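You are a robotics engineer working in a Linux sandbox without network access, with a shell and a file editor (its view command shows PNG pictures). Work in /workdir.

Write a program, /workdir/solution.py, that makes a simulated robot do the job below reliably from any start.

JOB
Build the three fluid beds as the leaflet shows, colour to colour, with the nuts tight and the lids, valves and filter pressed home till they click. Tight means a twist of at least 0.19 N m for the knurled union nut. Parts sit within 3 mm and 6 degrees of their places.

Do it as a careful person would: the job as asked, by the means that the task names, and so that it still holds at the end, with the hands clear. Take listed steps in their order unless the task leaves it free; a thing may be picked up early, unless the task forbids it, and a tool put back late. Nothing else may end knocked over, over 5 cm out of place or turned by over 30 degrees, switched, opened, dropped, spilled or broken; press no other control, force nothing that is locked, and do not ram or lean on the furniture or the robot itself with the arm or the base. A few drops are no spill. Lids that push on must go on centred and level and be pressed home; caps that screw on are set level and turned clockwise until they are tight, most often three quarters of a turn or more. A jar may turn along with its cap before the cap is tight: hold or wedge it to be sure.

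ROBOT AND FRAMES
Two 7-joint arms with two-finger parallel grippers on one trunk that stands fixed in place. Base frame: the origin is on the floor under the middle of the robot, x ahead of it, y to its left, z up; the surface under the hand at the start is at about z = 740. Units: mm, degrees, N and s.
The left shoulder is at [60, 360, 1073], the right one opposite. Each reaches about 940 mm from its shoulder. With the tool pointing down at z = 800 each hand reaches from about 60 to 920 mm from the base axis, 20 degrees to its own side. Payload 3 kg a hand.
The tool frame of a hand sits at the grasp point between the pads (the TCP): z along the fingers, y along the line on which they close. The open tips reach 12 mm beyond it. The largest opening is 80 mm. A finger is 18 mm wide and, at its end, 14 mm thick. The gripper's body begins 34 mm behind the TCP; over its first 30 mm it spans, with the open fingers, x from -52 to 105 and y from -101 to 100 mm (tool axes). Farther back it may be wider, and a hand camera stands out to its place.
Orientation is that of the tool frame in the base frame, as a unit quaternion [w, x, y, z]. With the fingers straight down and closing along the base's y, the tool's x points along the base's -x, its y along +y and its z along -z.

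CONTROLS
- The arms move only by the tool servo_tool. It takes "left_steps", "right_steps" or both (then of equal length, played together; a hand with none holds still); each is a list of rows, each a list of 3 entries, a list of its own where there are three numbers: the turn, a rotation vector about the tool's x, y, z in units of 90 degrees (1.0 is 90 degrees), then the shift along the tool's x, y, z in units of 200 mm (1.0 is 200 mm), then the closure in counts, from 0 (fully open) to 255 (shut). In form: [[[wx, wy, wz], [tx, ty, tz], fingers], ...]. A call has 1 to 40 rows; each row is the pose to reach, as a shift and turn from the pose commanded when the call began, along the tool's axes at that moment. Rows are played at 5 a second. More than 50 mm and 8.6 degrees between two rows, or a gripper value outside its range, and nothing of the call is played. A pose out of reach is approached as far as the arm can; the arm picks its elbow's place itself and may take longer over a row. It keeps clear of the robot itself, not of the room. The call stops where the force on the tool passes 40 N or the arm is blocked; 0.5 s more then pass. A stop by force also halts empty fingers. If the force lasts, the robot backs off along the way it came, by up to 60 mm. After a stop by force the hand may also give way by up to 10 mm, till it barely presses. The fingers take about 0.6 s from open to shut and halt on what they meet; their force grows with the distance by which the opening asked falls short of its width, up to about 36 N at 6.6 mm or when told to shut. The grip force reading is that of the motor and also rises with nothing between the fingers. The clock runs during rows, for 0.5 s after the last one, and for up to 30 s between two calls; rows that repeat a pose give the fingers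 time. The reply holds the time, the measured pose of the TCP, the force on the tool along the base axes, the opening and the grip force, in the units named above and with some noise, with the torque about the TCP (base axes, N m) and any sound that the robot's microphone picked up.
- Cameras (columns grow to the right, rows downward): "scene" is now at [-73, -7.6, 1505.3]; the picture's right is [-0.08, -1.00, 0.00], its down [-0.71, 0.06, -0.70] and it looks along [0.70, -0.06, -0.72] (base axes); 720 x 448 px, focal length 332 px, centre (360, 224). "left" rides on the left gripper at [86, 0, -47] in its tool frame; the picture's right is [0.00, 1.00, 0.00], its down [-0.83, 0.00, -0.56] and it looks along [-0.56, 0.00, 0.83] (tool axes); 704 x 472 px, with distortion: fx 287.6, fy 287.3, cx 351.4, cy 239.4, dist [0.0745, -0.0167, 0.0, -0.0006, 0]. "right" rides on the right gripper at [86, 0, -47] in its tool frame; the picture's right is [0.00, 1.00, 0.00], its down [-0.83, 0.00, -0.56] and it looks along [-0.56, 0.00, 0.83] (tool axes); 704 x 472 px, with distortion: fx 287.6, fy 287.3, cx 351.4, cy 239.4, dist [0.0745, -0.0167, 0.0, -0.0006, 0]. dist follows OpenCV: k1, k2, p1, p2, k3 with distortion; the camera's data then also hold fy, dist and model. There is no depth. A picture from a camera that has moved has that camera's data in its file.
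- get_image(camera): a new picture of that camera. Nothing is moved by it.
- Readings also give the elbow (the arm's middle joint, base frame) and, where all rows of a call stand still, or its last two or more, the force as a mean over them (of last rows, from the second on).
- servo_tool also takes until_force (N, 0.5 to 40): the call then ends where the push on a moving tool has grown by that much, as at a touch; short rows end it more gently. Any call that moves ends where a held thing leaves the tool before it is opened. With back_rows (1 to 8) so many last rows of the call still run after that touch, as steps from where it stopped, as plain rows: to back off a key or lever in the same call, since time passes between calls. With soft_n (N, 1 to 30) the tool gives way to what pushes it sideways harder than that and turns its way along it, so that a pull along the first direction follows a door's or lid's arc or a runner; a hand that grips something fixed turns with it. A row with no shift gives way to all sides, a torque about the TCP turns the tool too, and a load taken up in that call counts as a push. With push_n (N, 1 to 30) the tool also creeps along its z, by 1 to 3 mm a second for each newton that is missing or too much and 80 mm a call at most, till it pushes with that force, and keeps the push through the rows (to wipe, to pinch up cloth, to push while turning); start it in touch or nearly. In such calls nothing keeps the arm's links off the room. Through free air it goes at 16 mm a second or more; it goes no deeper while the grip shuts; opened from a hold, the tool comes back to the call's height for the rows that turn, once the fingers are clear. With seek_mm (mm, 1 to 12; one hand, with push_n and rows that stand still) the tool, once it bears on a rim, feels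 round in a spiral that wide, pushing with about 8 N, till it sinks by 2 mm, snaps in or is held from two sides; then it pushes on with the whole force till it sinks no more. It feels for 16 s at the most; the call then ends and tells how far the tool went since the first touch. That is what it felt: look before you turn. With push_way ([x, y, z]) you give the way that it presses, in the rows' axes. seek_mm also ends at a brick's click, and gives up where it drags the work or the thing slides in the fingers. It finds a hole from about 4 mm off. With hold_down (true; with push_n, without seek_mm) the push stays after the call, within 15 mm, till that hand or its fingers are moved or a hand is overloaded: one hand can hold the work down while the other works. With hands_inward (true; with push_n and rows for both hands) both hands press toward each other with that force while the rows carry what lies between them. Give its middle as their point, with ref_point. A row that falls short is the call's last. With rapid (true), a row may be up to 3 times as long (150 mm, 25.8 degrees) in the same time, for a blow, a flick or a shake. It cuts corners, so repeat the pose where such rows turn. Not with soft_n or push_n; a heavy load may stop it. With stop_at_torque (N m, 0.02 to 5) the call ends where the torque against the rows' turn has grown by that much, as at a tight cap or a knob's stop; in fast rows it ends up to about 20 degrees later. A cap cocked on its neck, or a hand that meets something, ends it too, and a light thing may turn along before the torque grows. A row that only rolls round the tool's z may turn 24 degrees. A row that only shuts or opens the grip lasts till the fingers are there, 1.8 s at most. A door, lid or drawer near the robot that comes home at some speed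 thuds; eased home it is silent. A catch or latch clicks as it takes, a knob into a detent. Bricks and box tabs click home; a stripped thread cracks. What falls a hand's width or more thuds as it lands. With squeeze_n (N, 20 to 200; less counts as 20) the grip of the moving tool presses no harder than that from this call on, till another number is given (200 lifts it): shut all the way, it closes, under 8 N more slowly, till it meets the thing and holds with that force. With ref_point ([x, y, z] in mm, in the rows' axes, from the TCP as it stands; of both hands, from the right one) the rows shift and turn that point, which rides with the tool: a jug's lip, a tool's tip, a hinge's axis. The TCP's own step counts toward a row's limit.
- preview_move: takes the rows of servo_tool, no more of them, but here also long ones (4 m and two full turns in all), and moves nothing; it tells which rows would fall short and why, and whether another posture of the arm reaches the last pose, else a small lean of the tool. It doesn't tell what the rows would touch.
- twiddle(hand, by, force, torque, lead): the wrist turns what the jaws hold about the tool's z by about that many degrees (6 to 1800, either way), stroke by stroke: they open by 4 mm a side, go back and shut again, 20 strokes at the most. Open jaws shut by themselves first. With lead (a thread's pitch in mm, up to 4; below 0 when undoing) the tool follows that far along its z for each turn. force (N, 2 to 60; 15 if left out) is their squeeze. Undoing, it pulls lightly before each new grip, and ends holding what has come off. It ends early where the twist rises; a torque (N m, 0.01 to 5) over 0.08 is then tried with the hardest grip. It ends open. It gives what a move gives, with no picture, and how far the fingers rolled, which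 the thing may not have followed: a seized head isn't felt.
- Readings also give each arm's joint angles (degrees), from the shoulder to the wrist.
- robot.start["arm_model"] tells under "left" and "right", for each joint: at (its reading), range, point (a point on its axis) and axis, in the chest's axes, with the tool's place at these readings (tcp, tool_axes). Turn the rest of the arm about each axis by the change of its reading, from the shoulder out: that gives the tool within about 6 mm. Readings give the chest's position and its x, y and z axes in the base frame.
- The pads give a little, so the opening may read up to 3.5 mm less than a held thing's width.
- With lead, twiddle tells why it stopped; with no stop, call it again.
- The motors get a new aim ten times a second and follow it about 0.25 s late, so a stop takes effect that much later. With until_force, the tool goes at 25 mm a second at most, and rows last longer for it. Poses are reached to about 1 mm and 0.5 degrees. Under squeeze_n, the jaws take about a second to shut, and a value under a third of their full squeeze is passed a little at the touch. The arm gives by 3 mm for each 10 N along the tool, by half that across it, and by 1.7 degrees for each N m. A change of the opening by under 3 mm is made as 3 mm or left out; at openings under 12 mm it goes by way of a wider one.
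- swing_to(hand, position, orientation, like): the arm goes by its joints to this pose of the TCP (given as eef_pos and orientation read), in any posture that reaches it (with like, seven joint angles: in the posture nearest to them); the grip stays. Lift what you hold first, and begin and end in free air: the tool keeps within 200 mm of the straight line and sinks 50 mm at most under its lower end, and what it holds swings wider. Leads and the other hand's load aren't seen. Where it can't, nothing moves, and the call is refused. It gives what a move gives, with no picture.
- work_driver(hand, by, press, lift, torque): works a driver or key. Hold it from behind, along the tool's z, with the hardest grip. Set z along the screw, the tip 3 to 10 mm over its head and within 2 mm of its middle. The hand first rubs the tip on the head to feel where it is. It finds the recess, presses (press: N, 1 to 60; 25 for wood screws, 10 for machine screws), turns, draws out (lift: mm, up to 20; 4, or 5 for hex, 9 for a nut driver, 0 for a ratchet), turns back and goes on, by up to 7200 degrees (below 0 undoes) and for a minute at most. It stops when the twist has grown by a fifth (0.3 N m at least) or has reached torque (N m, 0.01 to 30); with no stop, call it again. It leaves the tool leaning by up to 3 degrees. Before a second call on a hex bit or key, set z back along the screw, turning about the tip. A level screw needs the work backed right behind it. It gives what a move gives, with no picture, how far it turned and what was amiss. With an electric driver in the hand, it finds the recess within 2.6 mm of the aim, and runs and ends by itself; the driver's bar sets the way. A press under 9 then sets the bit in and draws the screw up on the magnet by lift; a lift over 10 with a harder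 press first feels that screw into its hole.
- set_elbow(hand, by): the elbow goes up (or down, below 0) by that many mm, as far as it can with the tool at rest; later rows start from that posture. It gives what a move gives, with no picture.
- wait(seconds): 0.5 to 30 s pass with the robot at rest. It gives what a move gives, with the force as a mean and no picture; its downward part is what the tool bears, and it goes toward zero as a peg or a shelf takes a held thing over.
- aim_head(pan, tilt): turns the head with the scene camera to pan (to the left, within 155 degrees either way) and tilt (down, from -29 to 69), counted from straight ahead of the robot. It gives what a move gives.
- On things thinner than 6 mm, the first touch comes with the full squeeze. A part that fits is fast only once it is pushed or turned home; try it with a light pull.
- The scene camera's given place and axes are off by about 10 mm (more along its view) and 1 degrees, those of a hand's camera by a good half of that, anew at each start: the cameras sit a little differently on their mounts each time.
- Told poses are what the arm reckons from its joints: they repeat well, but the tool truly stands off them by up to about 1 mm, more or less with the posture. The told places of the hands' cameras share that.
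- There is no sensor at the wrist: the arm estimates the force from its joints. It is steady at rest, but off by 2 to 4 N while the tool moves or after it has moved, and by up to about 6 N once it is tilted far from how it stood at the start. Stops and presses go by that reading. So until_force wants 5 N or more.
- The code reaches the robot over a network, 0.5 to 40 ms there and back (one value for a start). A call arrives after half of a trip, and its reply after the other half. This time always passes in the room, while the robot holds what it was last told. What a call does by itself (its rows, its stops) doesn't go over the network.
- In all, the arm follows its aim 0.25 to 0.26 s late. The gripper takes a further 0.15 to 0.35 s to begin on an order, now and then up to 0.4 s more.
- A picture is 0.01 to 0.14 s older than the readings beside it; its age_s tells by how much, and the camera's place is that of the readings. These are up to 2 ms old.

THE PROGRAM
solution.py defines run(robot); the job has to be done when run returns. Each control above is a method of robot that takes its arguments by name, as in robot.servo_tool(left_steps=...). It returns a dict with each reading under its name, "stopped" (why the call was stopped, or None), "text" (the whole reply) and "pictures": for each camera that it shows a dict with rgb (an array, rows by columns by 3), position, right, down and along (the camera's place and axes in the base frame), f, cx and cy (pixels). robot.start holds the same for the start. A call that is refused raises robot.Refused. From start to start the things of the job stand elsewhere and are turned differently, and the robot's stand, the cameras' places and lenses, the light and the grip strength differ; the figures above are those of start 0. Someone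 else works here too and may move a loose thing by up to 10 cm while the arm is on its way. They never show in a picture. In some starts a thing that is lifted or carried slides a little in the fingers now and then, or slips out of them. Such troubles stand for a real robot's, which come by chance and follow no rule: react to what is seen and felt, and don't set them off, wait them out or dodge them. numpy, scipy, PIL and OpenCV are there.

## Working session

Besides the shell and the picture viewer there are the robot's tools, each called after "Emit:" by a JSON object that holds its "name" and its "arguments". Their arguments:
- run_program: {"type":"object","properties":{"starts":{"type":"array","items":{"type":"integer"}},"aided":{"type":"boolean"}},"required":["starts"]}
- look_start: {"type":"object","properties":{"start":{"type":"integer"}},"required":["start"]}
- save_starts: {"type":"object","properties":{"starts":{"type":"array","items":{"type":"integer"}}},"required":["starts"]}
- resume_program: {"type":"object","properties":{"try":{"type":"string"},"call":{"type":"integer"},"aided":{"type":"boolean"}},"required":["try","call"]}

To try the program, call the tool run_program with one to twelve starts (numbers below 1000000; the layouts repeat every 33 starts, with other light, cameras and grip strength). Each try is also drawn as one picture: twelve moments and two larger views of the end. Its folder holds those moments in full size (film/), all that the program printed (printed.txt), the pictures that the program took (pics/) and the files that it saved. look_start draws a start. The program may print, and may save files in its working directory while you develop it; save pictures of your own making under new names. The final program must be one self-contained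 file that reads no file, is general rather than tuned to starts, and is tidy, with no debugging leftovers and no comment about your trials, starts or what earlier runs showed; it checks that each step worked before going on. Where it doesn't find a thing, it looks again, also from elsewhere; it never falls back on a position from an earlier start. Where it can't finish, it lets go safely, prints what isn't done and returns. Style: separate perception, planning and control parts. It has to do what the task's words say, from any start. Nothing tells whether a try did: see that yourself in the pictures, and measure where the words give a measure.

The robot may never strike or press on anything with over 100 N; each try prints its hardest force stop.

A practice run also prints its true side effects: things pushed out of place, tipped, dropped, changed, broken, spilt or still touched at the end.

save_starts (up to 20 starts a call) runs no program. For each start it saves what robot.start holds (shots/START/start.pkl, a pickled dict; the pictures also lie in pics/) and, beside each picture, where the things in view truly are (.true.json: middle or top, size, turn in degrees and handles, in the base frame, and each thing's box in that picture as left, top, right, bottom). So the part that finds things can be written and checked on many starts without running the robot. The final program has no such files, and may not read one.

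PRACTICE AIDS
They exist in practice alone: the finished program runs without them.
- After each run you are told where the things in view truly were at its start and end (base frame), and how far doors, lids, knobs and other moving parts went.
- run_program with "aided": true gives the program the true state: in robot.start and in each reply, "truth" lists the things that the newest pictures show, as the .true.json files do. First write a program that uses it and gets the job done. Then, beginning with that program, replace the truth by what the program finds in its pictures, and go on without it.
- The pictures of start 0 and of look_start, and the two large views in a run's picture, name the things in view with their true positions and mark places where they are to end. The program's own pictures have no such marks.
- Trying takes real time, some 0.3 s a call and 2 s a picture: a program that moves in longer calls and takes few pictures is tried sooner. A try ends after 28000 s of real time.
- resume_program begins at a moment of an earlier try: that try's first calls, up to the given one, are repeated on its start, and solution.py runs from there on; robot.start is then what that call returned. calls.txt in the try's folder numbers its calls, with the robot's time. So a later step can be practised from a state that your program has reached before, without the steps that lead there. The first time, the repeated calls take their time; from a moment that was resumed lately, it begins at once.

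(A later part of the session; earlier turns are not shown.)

```bash
cd /workdir; ls dev dev/src runs; wc -l dev/src/*; cat dev/build.sh; cd dev; git log --oneline | head
```

```text
dev:
__pycache__
ba0.py
base0.py
build.sh
cam0.py
kin0.py
load.py
meas.py
mont.py
order.txt
par2.pkl
src
survey_run.py
t_bench.py
t_det.py
t_plan.py

dev/src:
a_head.py
b2_colour.py
b_view.py
c_body.py
d_manifold.py
e_parts.py
f_reach.py
g_plan.py
h_arm.py
i_job.py
zz_debug.py

runs:
002_start0
003_start0
004_start2
005_start2
006_start2
007_start2
008_start2
009_start2
010_start2
011_start2
012_start0
012_start1
013_start10
013_start3
013_start4
013_start5
013_start6
013_start7
013_start8
013_start9
014_start6
015_start6
  144 dev/src/a_head.py
   52 dev/src/b2_colour.py
  119 dev/src/b_view.py
  126 dev/src/c_body.py
  179 dev/src/d_manifold.py
  318 dev/src/e_parts.py
   92 dev/src/f_reach.py
  317 dev/src/g_plan.py
  126 dev/src/h_arm.py
  313 dev/src/i_job.py
   98 dev/src/zz_debug.py
 1884 total
#!/bin/bash
# build.sh            -> final solution.py ; build.sh dbg [resume.pkl|-] [until-kind] -> with logging
cd /workdir/dev
python - "$@" <<'PY'
import sys
a=sys.argv[1:]
s='\n\n\n'.join(open(f'src/{f}.py').read().strip('\n') for f in open('order.txt').read().split())+'\n'
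if a:
    a+=['-','-']
    s+=f"\n_RESUME={None if a[1]=='-' else a[1]!r}\n_UNTIL={None if a[2]=='-' else a[2]!r}\n"+open('src/zz_debug.py').read()
compile(s,'solution.py','exec'); open('/workdir/solution.py','w').write(s); print(s.count('\n'),'lines')
PYbash: git: command not found
```

```bash
cd /workdir/dev/src; cat a_head.py c_body.py b_view.py b2_colour.py
```

```text
"""Builds the three fluid beds of the leaflet with a two-armed robot.

The file has five parts: the kit's measures, perception (pictures to poses), planning (reach,
clearance, grasps, free spots), control (arm and jaws) and the job itself.
Units are mm, degrees and N; poses are in the base frame unless a name says otherwise.
"""
import re
from collections import Counter
from dataclasses import dataclass, field, replace
from functools import lru_cache, partial
from itertools import permutations, product

import cv2
import numpy as np
from scipy.ndimage import binary_opening, distance_transform_edt, gaussian_filter1d, maximum_filter
from scipy.spatial.transform import Rotation

# ======================================================================================
# The kit
# ======================================================================================

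TABLE_Z = 740.0
BED_COLOURS = ("purple", "green", "orange")

# Manifold frame: origin on the plate's top under the middle socket, x away from the labels.
PLATE_X, PLATE_Y, PLATE_HEIGHT = (-84.2, 40.2), (-179.8, 140.0), 28.0
SOCKET_Y = (95.0, 0.0, -95.0)
SOCKET_HEIGHT, COLLAR_RADIUS = 23.4, 35.9
VALVE_HOLES = [np.array([-64.0, y, 0.0]) for y in SOCKET_Y]
FILTER_HOLE = np.array([-34.0, -158.0, 0.0])
HOLES = [(hole, 4.6) for hole in VALVE_HOLES] + [(FILTER_HOLE, 6.1)]

# The wooden valve rack; its frame lies in the middle of its top.
RACK_X, RACK_Y, RACK_HEIGHT = (-26.5, 26.5), (-103.0, 103.0), 18.0
RACK_HOLE_Y = (77.5, 27.5, -22.5, -77.5)

# Every part is a stack of hollow cylinders along its axis, which points up when it is fitted:
# (from, to, inner radius, outer radius, colour). "own" stands for the colour of its bed.
SHAPES = {
    "disc": [(-5, 5, 0, 22.3, "cream")],
    "ring": [(-4, 4, 17.5, 22.5, "black")],
    "tube": [(-31, -28, 16.9, 22.4, "white"), (-28, -9, 16.9, 19.9, "white"),
             (-9, 17.5, 16.9, 19.9, "own"), (17.5, 31, 16.9, 19.9, "white")],
    "nut": [(-9.5, 6, 26, 29.3, "grey"), (6, 9.5, 20.7, 29.3, "grey")],
    "lid": [(-7.5, 3.5, 20.3, 23.4, "own"), (3.5, 7.5, 0, 23.4, "own")],
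    "valve": [(-17.7, -8.7, 0, 4.1, "brass"), (-8.7, 2.6, 0, 7.2, "brass"),
              (2.6, 6, 0, 2.5, "brass"), (6, 18, 0, 8.6, "red")],
    "filter": [(-27.7, -18, 0, 5.8, "blue"), (-18, -10, 0, 12.8, "blue"), (-10, 8, 0, 12.2, "white"),
               (8, 14.8, 0, 12.8, "blue"), (14.8, 27.7, 0, 3.2, "blue")],
    "socket": [(-SOCKET_HEIGHT, 0, 22.9, 25.6, "grey")],
}
KEY_COLOUR = {"disc": "cream", "ring": "black", "tube": "own", "nut": "grey", "lid": "own",
              "valve": "red", "filter": "blue"}
STUB_LENGTH = 9.3
LYING_SLOPE = {"valve": 6.5, "tube": -2.4}

# The leaflet's steps in their order. For each part, the height of its middle over the plate when it
# is home, and when it first meets the mouth that takes it.
HEIGHTS = {"disc": (8.0, 28.4), "ring": (17.0, 27.4), "tube": (52.0, 54.4), "nut": (23.7, 92.5),
           "lid": (79.5, 90.5), "valve": (9.0, 17.7), "filter": (18.0, 27.7)}
NUT_PITCH, NUT_TRAVEL = 3.0, 9.0
# The fingers can't follow these parts all the way: they are let go in the mouth, at this height.
RELEASE_HEIGHT = {"disc": 23.8, "ring": 23.8, "nut": 34.5}

UP = np.array([0.0, 0.0, 1.0])


class Trouble(Exception):
    """A step did not work; it may be tried again."""


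def unit(v):
    v = np.asarray(v, float)
    return v / np.maximum(np.linalg.norm(v, axis=-1, keepdims=True), 1e-9)


def turn(axis, degrees):
    return Rotation.from_rotvec(unit(axis) * np.radians(degrees)).as_matrix()


def heading(v):
    return float(np.degrees(np.arctan2(v[1], v[0])))


def direction(azimuth, elevation=0.0):
    a, e = np.radians([azimuth, elevation])
    return np.array([np.cos(a) * np.cos(e), np.sin(a) * np.cos(e), np.sin(e)])


def wrap(degrees):
    return (degrees + 180.0) % 360.0 - 180.0


def angle_between(a, b):
    return float(np.degrees(np.arccos(np.clip(np.dot(a, b), -1, 1))))


def flat_distance(a, b):
    return float(np.hypot(a[0] - b[0], a[1] - b[1]))


def at_height(point, z):
    return np.array([point[0], point[1], z], float)


def grid_points(xs, ys, zs):
    return np.array(list(product(xs, ys, zs)), float)


def corner_distance(a, b):
    """Signed distance to a solid, from the distances beyond two of its faces that meet squarely."""
    return np.hypot(np.maximum(a, 0), np.maximum(b, 0)) + np.minimum(np.maximum(a, b), 0)


@dataclass
class Frame:
    """A level frame, such as the manifold's."""
    origin: np.ndarray
    yaw: float

    def to_base(self, points):
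        return np.asarray(points, float) @ turn(UP, self.yaw).T + self.origin

    def from_base(self, points):
        return (np.asarray(points, float) - self.origin) @ turn(UP, self.yaw)


@dataclass(eq=False)
class Block:
    """A box on the table, with its frame on its top."""
    frame: Frame
    x: tuple
    y: tuple

    def beyond(self, points):
        """How far points lie outside it, seen from above."""
        local = self.frame.from_base(points)
        dx, dy = (np.abs(local[..., i] - np.mean(ends)) - np.ptp(ends) / 2
                  for i, ends in enumerate((self.x, self.y)))
        return corner_distance(dx, dy)

    def distance(self, points):
        return corner_distance(self.beyond(points), points[..., 2] - self.frame.origin[2])

@dataclass(eq=False)
class Body:
    """A part and its pose."""
    kind: str
    centre: np.ndarray
    axis: np.ndarray = field(default_factory=UP.copy)
    colour: str = ""

    def __str__(self):
        return f"{self.colour} {self.kind}".strip()

    @property
    def layers(self):
        return SHAPES[self.kind]

    @property
    def radius(self):
        return max(layer[3] for layer in self.layers)

    @property
    def tilt(self):
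        return angle_between(self.axis, UP)

    @property
    def top(self):
        return self.centre[2] + self.extent(UP)

    @property
    def foot(self):
        return self.centre[2] - self.extent(-UP)

    def paint(self, colour):
        return self.colour if colour == "own" else colour

    def extent(self, way):
        """How far it reaches from its centre in this direction."""
        along = float(way @ self.axis)
        across = np.sqrt(max(1 - along ** 2, 0))
        return max(max(start * along, end * along) + outer * across for start, end, _, outer, _ in self.layers)

    def resting_on(self, floor):
        return replace(self, centre=at_height(self.centre, floor + self.extent(-UP)))

    def carried(self, position, rotation):
        """From the frame of a tool at this pose to the base frame."""
        return replace(self, centre=rotation @ self.centre + position, axis=rotation @ self.axis)

    def held_by(self, position, rotation):
        return self.carried(-rotation.T @ position, rotation.T)

    def girth(self, start, end):
        return 2 * max(layer[3] for layer in self.layers if layer[1] > start and layer[0] < end)

    def rim_points(self):
        u, v = self.across()
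        outward = circle(np.zeros(3), 1.0, 12)[0][:, :2] @ np.array([u, v])
        return np.vstack([self.centre + along * self.axis + layer[3] * outward
                          for layer in self.layers for along in layer[:2]])

    def across(self):
        first = unit(np.cross(self.axis, np.eye(3)[np.abs(self.axis).argmin()]))
        return first, np.cross(self.axis, first)

    def distance(self, points):
        """Signed distance of points to the part, with its bore taken as filled."""
        local = points - self.centre
        along = local @ self.axis
        radial = np.sqrt(np.maximum((local ** 2).sum(-1) - along ** 2, 0))
        return np.min([corner_distance(radial - outer, np.maximum(start - along, along - end))
                       for start, end, _, outer, _ in self.layers], 0)

    def hits(self, eye, rays):
        """For each ray, how far it goes to the part (inf if it misses) and the layer met (-1 in the bore)."""
        local = eye - self.centre
        height, climb = local @ self.axis, rays @ self.axis + 1e-9
        square = np.maximum(1 - climb ** 2, 1e-9)
        nearest = (height * climb - rays @ local) / square
        miss = local @ local - height ** 2 - square * nearest ** 2
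        depth, layer = np.full(climb.shape, np.inf), np.full(climb.shape, -1)
        for index, (start, end, inner, outer, _) in enumerate(self.layers):
            ends = (start - height) / climb, (end - height) / climb
            wall, bore = (np.sqrt(np.maximum(r ** 2 - miss, 0) / square) for r in (outer - 0.05, inner))
            enter = np.maximum(np.minimum(*ends), nearest - wall)
            in_bore = np.abs(enter - nearest) < bore
            enter = np.where(in_bore, nearest + bore, enter)
            first = (enter < np.minimum(np.maximum(*ends), nearest + wall)) & (enter < depth)
            depth, layer = np.where(first, enter, depth), np.where(first, np.where(in_bore, -1, index), layer)
        return depth, layer

    def hides(self, points, eye):
        return self.hits(eye, unit(points - eye))[0] < np.linalg.norm(points - eye, axis=-1) - 0.8

    def outline(self, eye, spacing=2.0):
        """Points on the edges that show from the eye, and the edges' directions there."""
        u, v = self.across()
        rims = {(s, layer[3]) for layer in self.layers for s in layer[:2]}
        rims |= {(self.layers[0][0], self.layers[0][2]), (self.layers[-1][1], self.layers[-1][2])}
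        points, tangents = [], []
        for along, radius in sorted(rims):
            angles = np.linspace(0, 2 * np.pi, int(2 * np.pi * radius / spacing), endpoint=False)[:, None]
            outward = np.cos(angles) * u + np.sin(angles) * v
            points.append(self.centre + along * self.axis + radius * outward)
            tangents.append(np.cross(self.axis, outward))
        sideways = np.cross(self.axis, eye - self.centre)
        away = np.linalg.norm(sideways)
        for start, end, _, radius, _ in self.layers:
            if away > radius + 1:
                share = radius / away
                spine = self.centre + np.arange(start + 0.7, end - 0.5, spacing)[:, None] * self.axis
                for side in (1, -1):
                    outward = side * np.sqrt(1 - share ** 2) * sideways + share * np.cross(sideways, self.axis)
                    points.append(spine + share * outward)
                    tangents.append(np.tile(self.axis, (len(spine), 1)))
        points, tangents = np.vstack(points), np.vstack(tangents)
        shown = ~self.hides(points, eye)
        return points[shown], tangents[shown]


def plan_seats(colours):
    """Every part in its finished place, in the manifold's frame and the leaflet's order."""
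    seats = []
    for kind, (home, _) in HEIGHTS.items():
        places = {"valve": VALVE_HOLES, "filter": [FILTER_HOLE]}.get(kind, [(0, y) for y in SOCKET_Y])
        seats += [Body(kind, at_height(place, home), colour=colour if KEY_COLOUR[kind] == "own" else "")
                  for place, colour in zip(places, colours)]
    return seats
# ======================================================================================
# Perception: pictures
# ======================================================================================

# Outline of a finger in the tool frame: (z, half width, inner side, outer side) from its pad.
FINGER_SECTIONS = [(12, 9, 0, 14), (-5, 9, 0, 15), (-24, 10.5, 13, 26), (-34, 10.5, 13, 26)]


class View:
    """One picture with its camera. `mount` corrects the told camera pose, in the camera's axes."""

    def __init__(self, picture, mount=np.zeros(6), tool=None):
        self.rgb = np.ascontiguousarray(picture["rgb"])
        self.focal = np.array([picture["f"], picture.get("fy", picture["f"])], float)
        self.middle = np.array([picture["cx"], picture["cy"]], float)
        self.dist = np.array(picture.get("dist", np.zeros(5)), float)
        self.told_place = np.array(picture["position"], float)
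        self.told_axes = np.column_stack([picture[k] for k in ("right", "down", "along")])
        self.tool = tool
        self.cache = {}
        self.remount(mount)

    def remount(self, mount):
        self.place = self.told_place + self.told_axes @ mount[:3]
        self.axes = self.told_axes @ Rotation.from_rotvec(mount[3:]).as_matrix()
        self.clear = np.zeros(self.rgb.shape[:2], np.uint8)
        self.clear[4:-4, 4:-4] = 1
        if self.tool is not None:
            self._mask_fingers(*self.tool)

    def _mask_fingers(self, tcp, rotation, width):
        for side in (1, -1):
            sections = [[[x * (half + 1.5), side * (width / 2 + y), z + 1.5 * (z > 0)]
                         for x in (1, -1) for y in (inner - 2.5, outer + 2)]
                        for z, half, inner, outer in FINGER_SECTIONS]
            for lower, upper in zip(sections, sections[1:]):
                corners = self.project(np.array(lower + upper) @ rotation.T + tcp)
                cv2.fillConvexPoly(self.clear, cv2.convexHull(corners.astype(np.int32)), 0)

    def project(self, points):
        local = (np.asarray(points, float) - self.place) @ self.axes
        depth = np.maximum(local[..., 2], 1.0)
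        x, y = local[..., 0] / depth, local[..., 1] / depth
        k1, k2, p1, p2, k3 = self.dist
        r2 = np.minimum(x * x + y * y, 3.0)
        gain = 1 + r2 * (k1 + r2 * (k2 + r2 * k3))
        x, y = np.clip(x, -9, 9), np.clip(y, -9, 9)
        bent = np.stack([x * gain + 2 * p1 * x * y + p2 * (r2 + 2 * x * x),
                         y * gain + p1 * (r2 + 2 * y * y) + 2 * p2 * x * y], -1)
        return bent * self.focal + self.middle

    def ground(self, pixels, z):
        """Where the rays through these pixels meet the level z."""
        bent = ((np.asarray(pixels, float) - self.middle) / self.focal).reshape(-1, 1, 2)
        flat = cv2.undistortPoints(bent, np.eye(3), self.dist).reshape(-1, 2)
        rays = np.column_stack([flat, np.ones(len(flat))]) @ self.axes.T
        return self.place + rays * ((z - self.place[2]) / np.minimum(rays[:, 2:], -1e-3))

    def lookup(self, image, pixels):
        """Nearest-pixel values of an image of this view's size."""
        column = np.clip(np.rint(pixels[..., 0]).astype(int), 0, image.shape[1] - 1)
        row = np.clip(np.rint(pixels[..., 1]).astype(int), 0, image.shape[0] - 1)
        return image[row, column]

    def sees(self, points):
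        return self.lookup(self.clear, self.project(points)) > 0

    @property
    def tone(self):
        """The picture on a scale that makes dark edges count about as much as light ones."""
        if "tone" not in self.cache:
            level = max(float(np.median(self.rgb[::8, ::8].max(-1))), 40.0)
            self.cache["tone"] = np.log(self.rgb.astype(np.float32) + np.float32(0.25 * level))
        return self.cache["tone"]

    def normals(self, points, tangents):
        pixels = self.project(points)
        along = unit(self.project(points + 0.1 * tangents) - pixels)
        return pixels, np.stack([along[..., 1], -along[..., 0]], -1)

    def find_edges(self, points, tangents, reach):
        """Looks across each outline point for the picture's edge.

        Gives its offset in pixels, the change of the point's own offset for each mm that it
        moves, and whether there is a clear edge at all.
        """
        pixels, normals = self.normals(points, tangents)
        steps = np.arange(-reach - 2, reach + 2.01, 0.5)
        probe = (pixels[:, None] + normals[:, None] * steps[:, None]).astype(np.float32)
        profile = cv2.remap(self.tone, probe[..., 0], probe[..., 1], cv2.INTER_CUBIC,
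                            borderMode=cv2.BORDER_REPLICATE)
        slope = 2 * np.linalg.norm(gaussian_filter1d(profile, 1.4, axis=1, order=1), axis=2)[:, 3:-3]
        steps = steps[4:-4]
        before, here, after = slope[:, :-2], slope[:, 1:-1], slope[:, 2:]
        merit = here * (here >= before) * (here >= after) * np.exp(-0.5 * (steps / reach) ** 2)
        best = np.arange(len(points)), merit.argmax(1)
        curve = np.minimum(before[best] - 2 * here[best] + after[best], -1e-9)
        offset = steps[best[1]] + np.clip(0.25 * (before[best] - after[best]) / curve, -0.5, 0.5)
        gain = np.stack([((self.project(points + 0.1 * e) - pixels) * normals).sum(1) * 10
                         for e in np.eye(3)], 1)
        return offset, gain, (merit[best] > 0.025) & (self.lookup(self.clear, pixels) > 0)


def robust_step(rows, offsets, scale, prior_weight, prior_offset):
    """One least-squares step that ignores stray edges and leans on a prior."""
    step = np.zeros(rows.shape[1])
    for width in (3 * scale, 2 * scale, scale, scale):
        weights = 1 / (1 + ((offsets - rows @ step) / width) ** 2) ** 2
        step = np.linalg.solve(rows.T @ (rows * weights[:, None]) + np.diag(prior_weight),
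                               rows.T @ (offsets * weights) + prior_weight * prior_offset)
    return step


def circle(centre, radius, count):
    angles = np.linspace(0, 2 * np.pi, count, endpoint=False)
    outward = np.column_stack([np.cos(angles), np.sin(angles), np.zeros(count)])
    return centre + radius * outward, np.cross(UP, outward)


# ======================================================================================
# Perception: colours
# ======================================================================================

def ramp(x, zero, one):
    return np.clip((x - zero) / np.float32(one - zero), 0, 1)


def hues(view):
    """Redness, blueness and lightness against the table's wood, which cancels cast and exposure."""
    if "hues" not in view.cache:
        logs = np.log(cv2.GaussianBlur(view.rgb.astype(np.float32), (0, 0), 0.8) + 6)
        maps = np.stack([logs[..., 0] - logs[..., 1], logs[..., 2] - logs[..., 1], logs.max(2)])
        samples = maps[:, ::6, ::6].reshape(3, -1)
        wood = np.array([0.24, -0.41, 4.8])
        for radius in (0.2, 0.12, 0.1):
            near = (np.hypot(*(samples[:2] - wood[:2, None])) < radius) & (samples[2] > wood[2] - 0.8)
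            if near.sum() > 50:
                wood = np.median(samples[:, near], 1)
        view.cache["hues"] = maps - wood.astype(np.float32)[:, None, None]
    return view.cache["hues"]


def _neutral(red, blue):
    return ramp(blue - red, 0.17, 0.3) * ramp(np.hypot(red + 0.2, blue - 0.35), 0.42, 0.28)


COLOUR_RULES = {
    "wood": lambda r, b, l: ramp(np.hypot(1.6 * r, b + 0.02), 0.26, 0.16) * ramp(l, -1.3, -0.9),
    "cream": lambda r, b, l: ramp(b - r, 0.13, 0.24) * ramp(np.hypot(r + 0.16, b - 0.27), 0.36, 0.24)
    * ramp(l, -0.5, -0.25),
    "white": lambda r, b, l: ramp(b - r, 0.1, 0.22) * ramp(np.hypot(r + 0.16, b - 0.27), 0.4, 0.28)
    * ramp(l, -0.75, -0.45),
    "grey": lambda r, b, l: _neutral(r, b) * ramp(l, 0.0, -0.2) * ramp(l, -1.45, -1.1),
    "black": lambda r, b, l: ramp(b - r, 0.05, 0.2) * ramp(np.hypot(r + 0.2, b - 0.35), 0.55, 0.4)
    * ramp(l, -0.7, -1.0),
    "purple": lambda r, b, l: ramp(b, 0.55, 0.75) * ramp(r, -0.2, -0.05) * ramp(r, 0.6, 0.45),
    "green": lambda r, b, l: ramp(r, -0.35, -0.5) * ramp(b, 0.05, -0.15),
    "orange": lambda r, b, l: ramp(r, 0.3, 0.42) * ramp(r, 0.95, 0.8) * ramp(b, -0.15, -0.3),
    "red": lambda r, b, l: ramp(r, 0.4, 0.6) * ramp(b, -0.18, -0.03) * ramp(b, 0.7, 0.55),
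    "blue": lambda r, b, l: ramp(b, 0.58, 0.75) * ramp(r, -0.25, -0.38),
    "brass": lambda r, b, l: ramp(b + r, -0.12, -0.25) * ramp(np.abs(r), 0.25, 0.15),
}


def likeness(view, colour):
    """For each pixel, from 0 to 1, how much it looks like this colour."""
    if colour not in view.cache:
        view.cache[colour] = COLOUR_RULES[colour](*hues(view)).astype(np.float16)
    return view.cache[colour]
```

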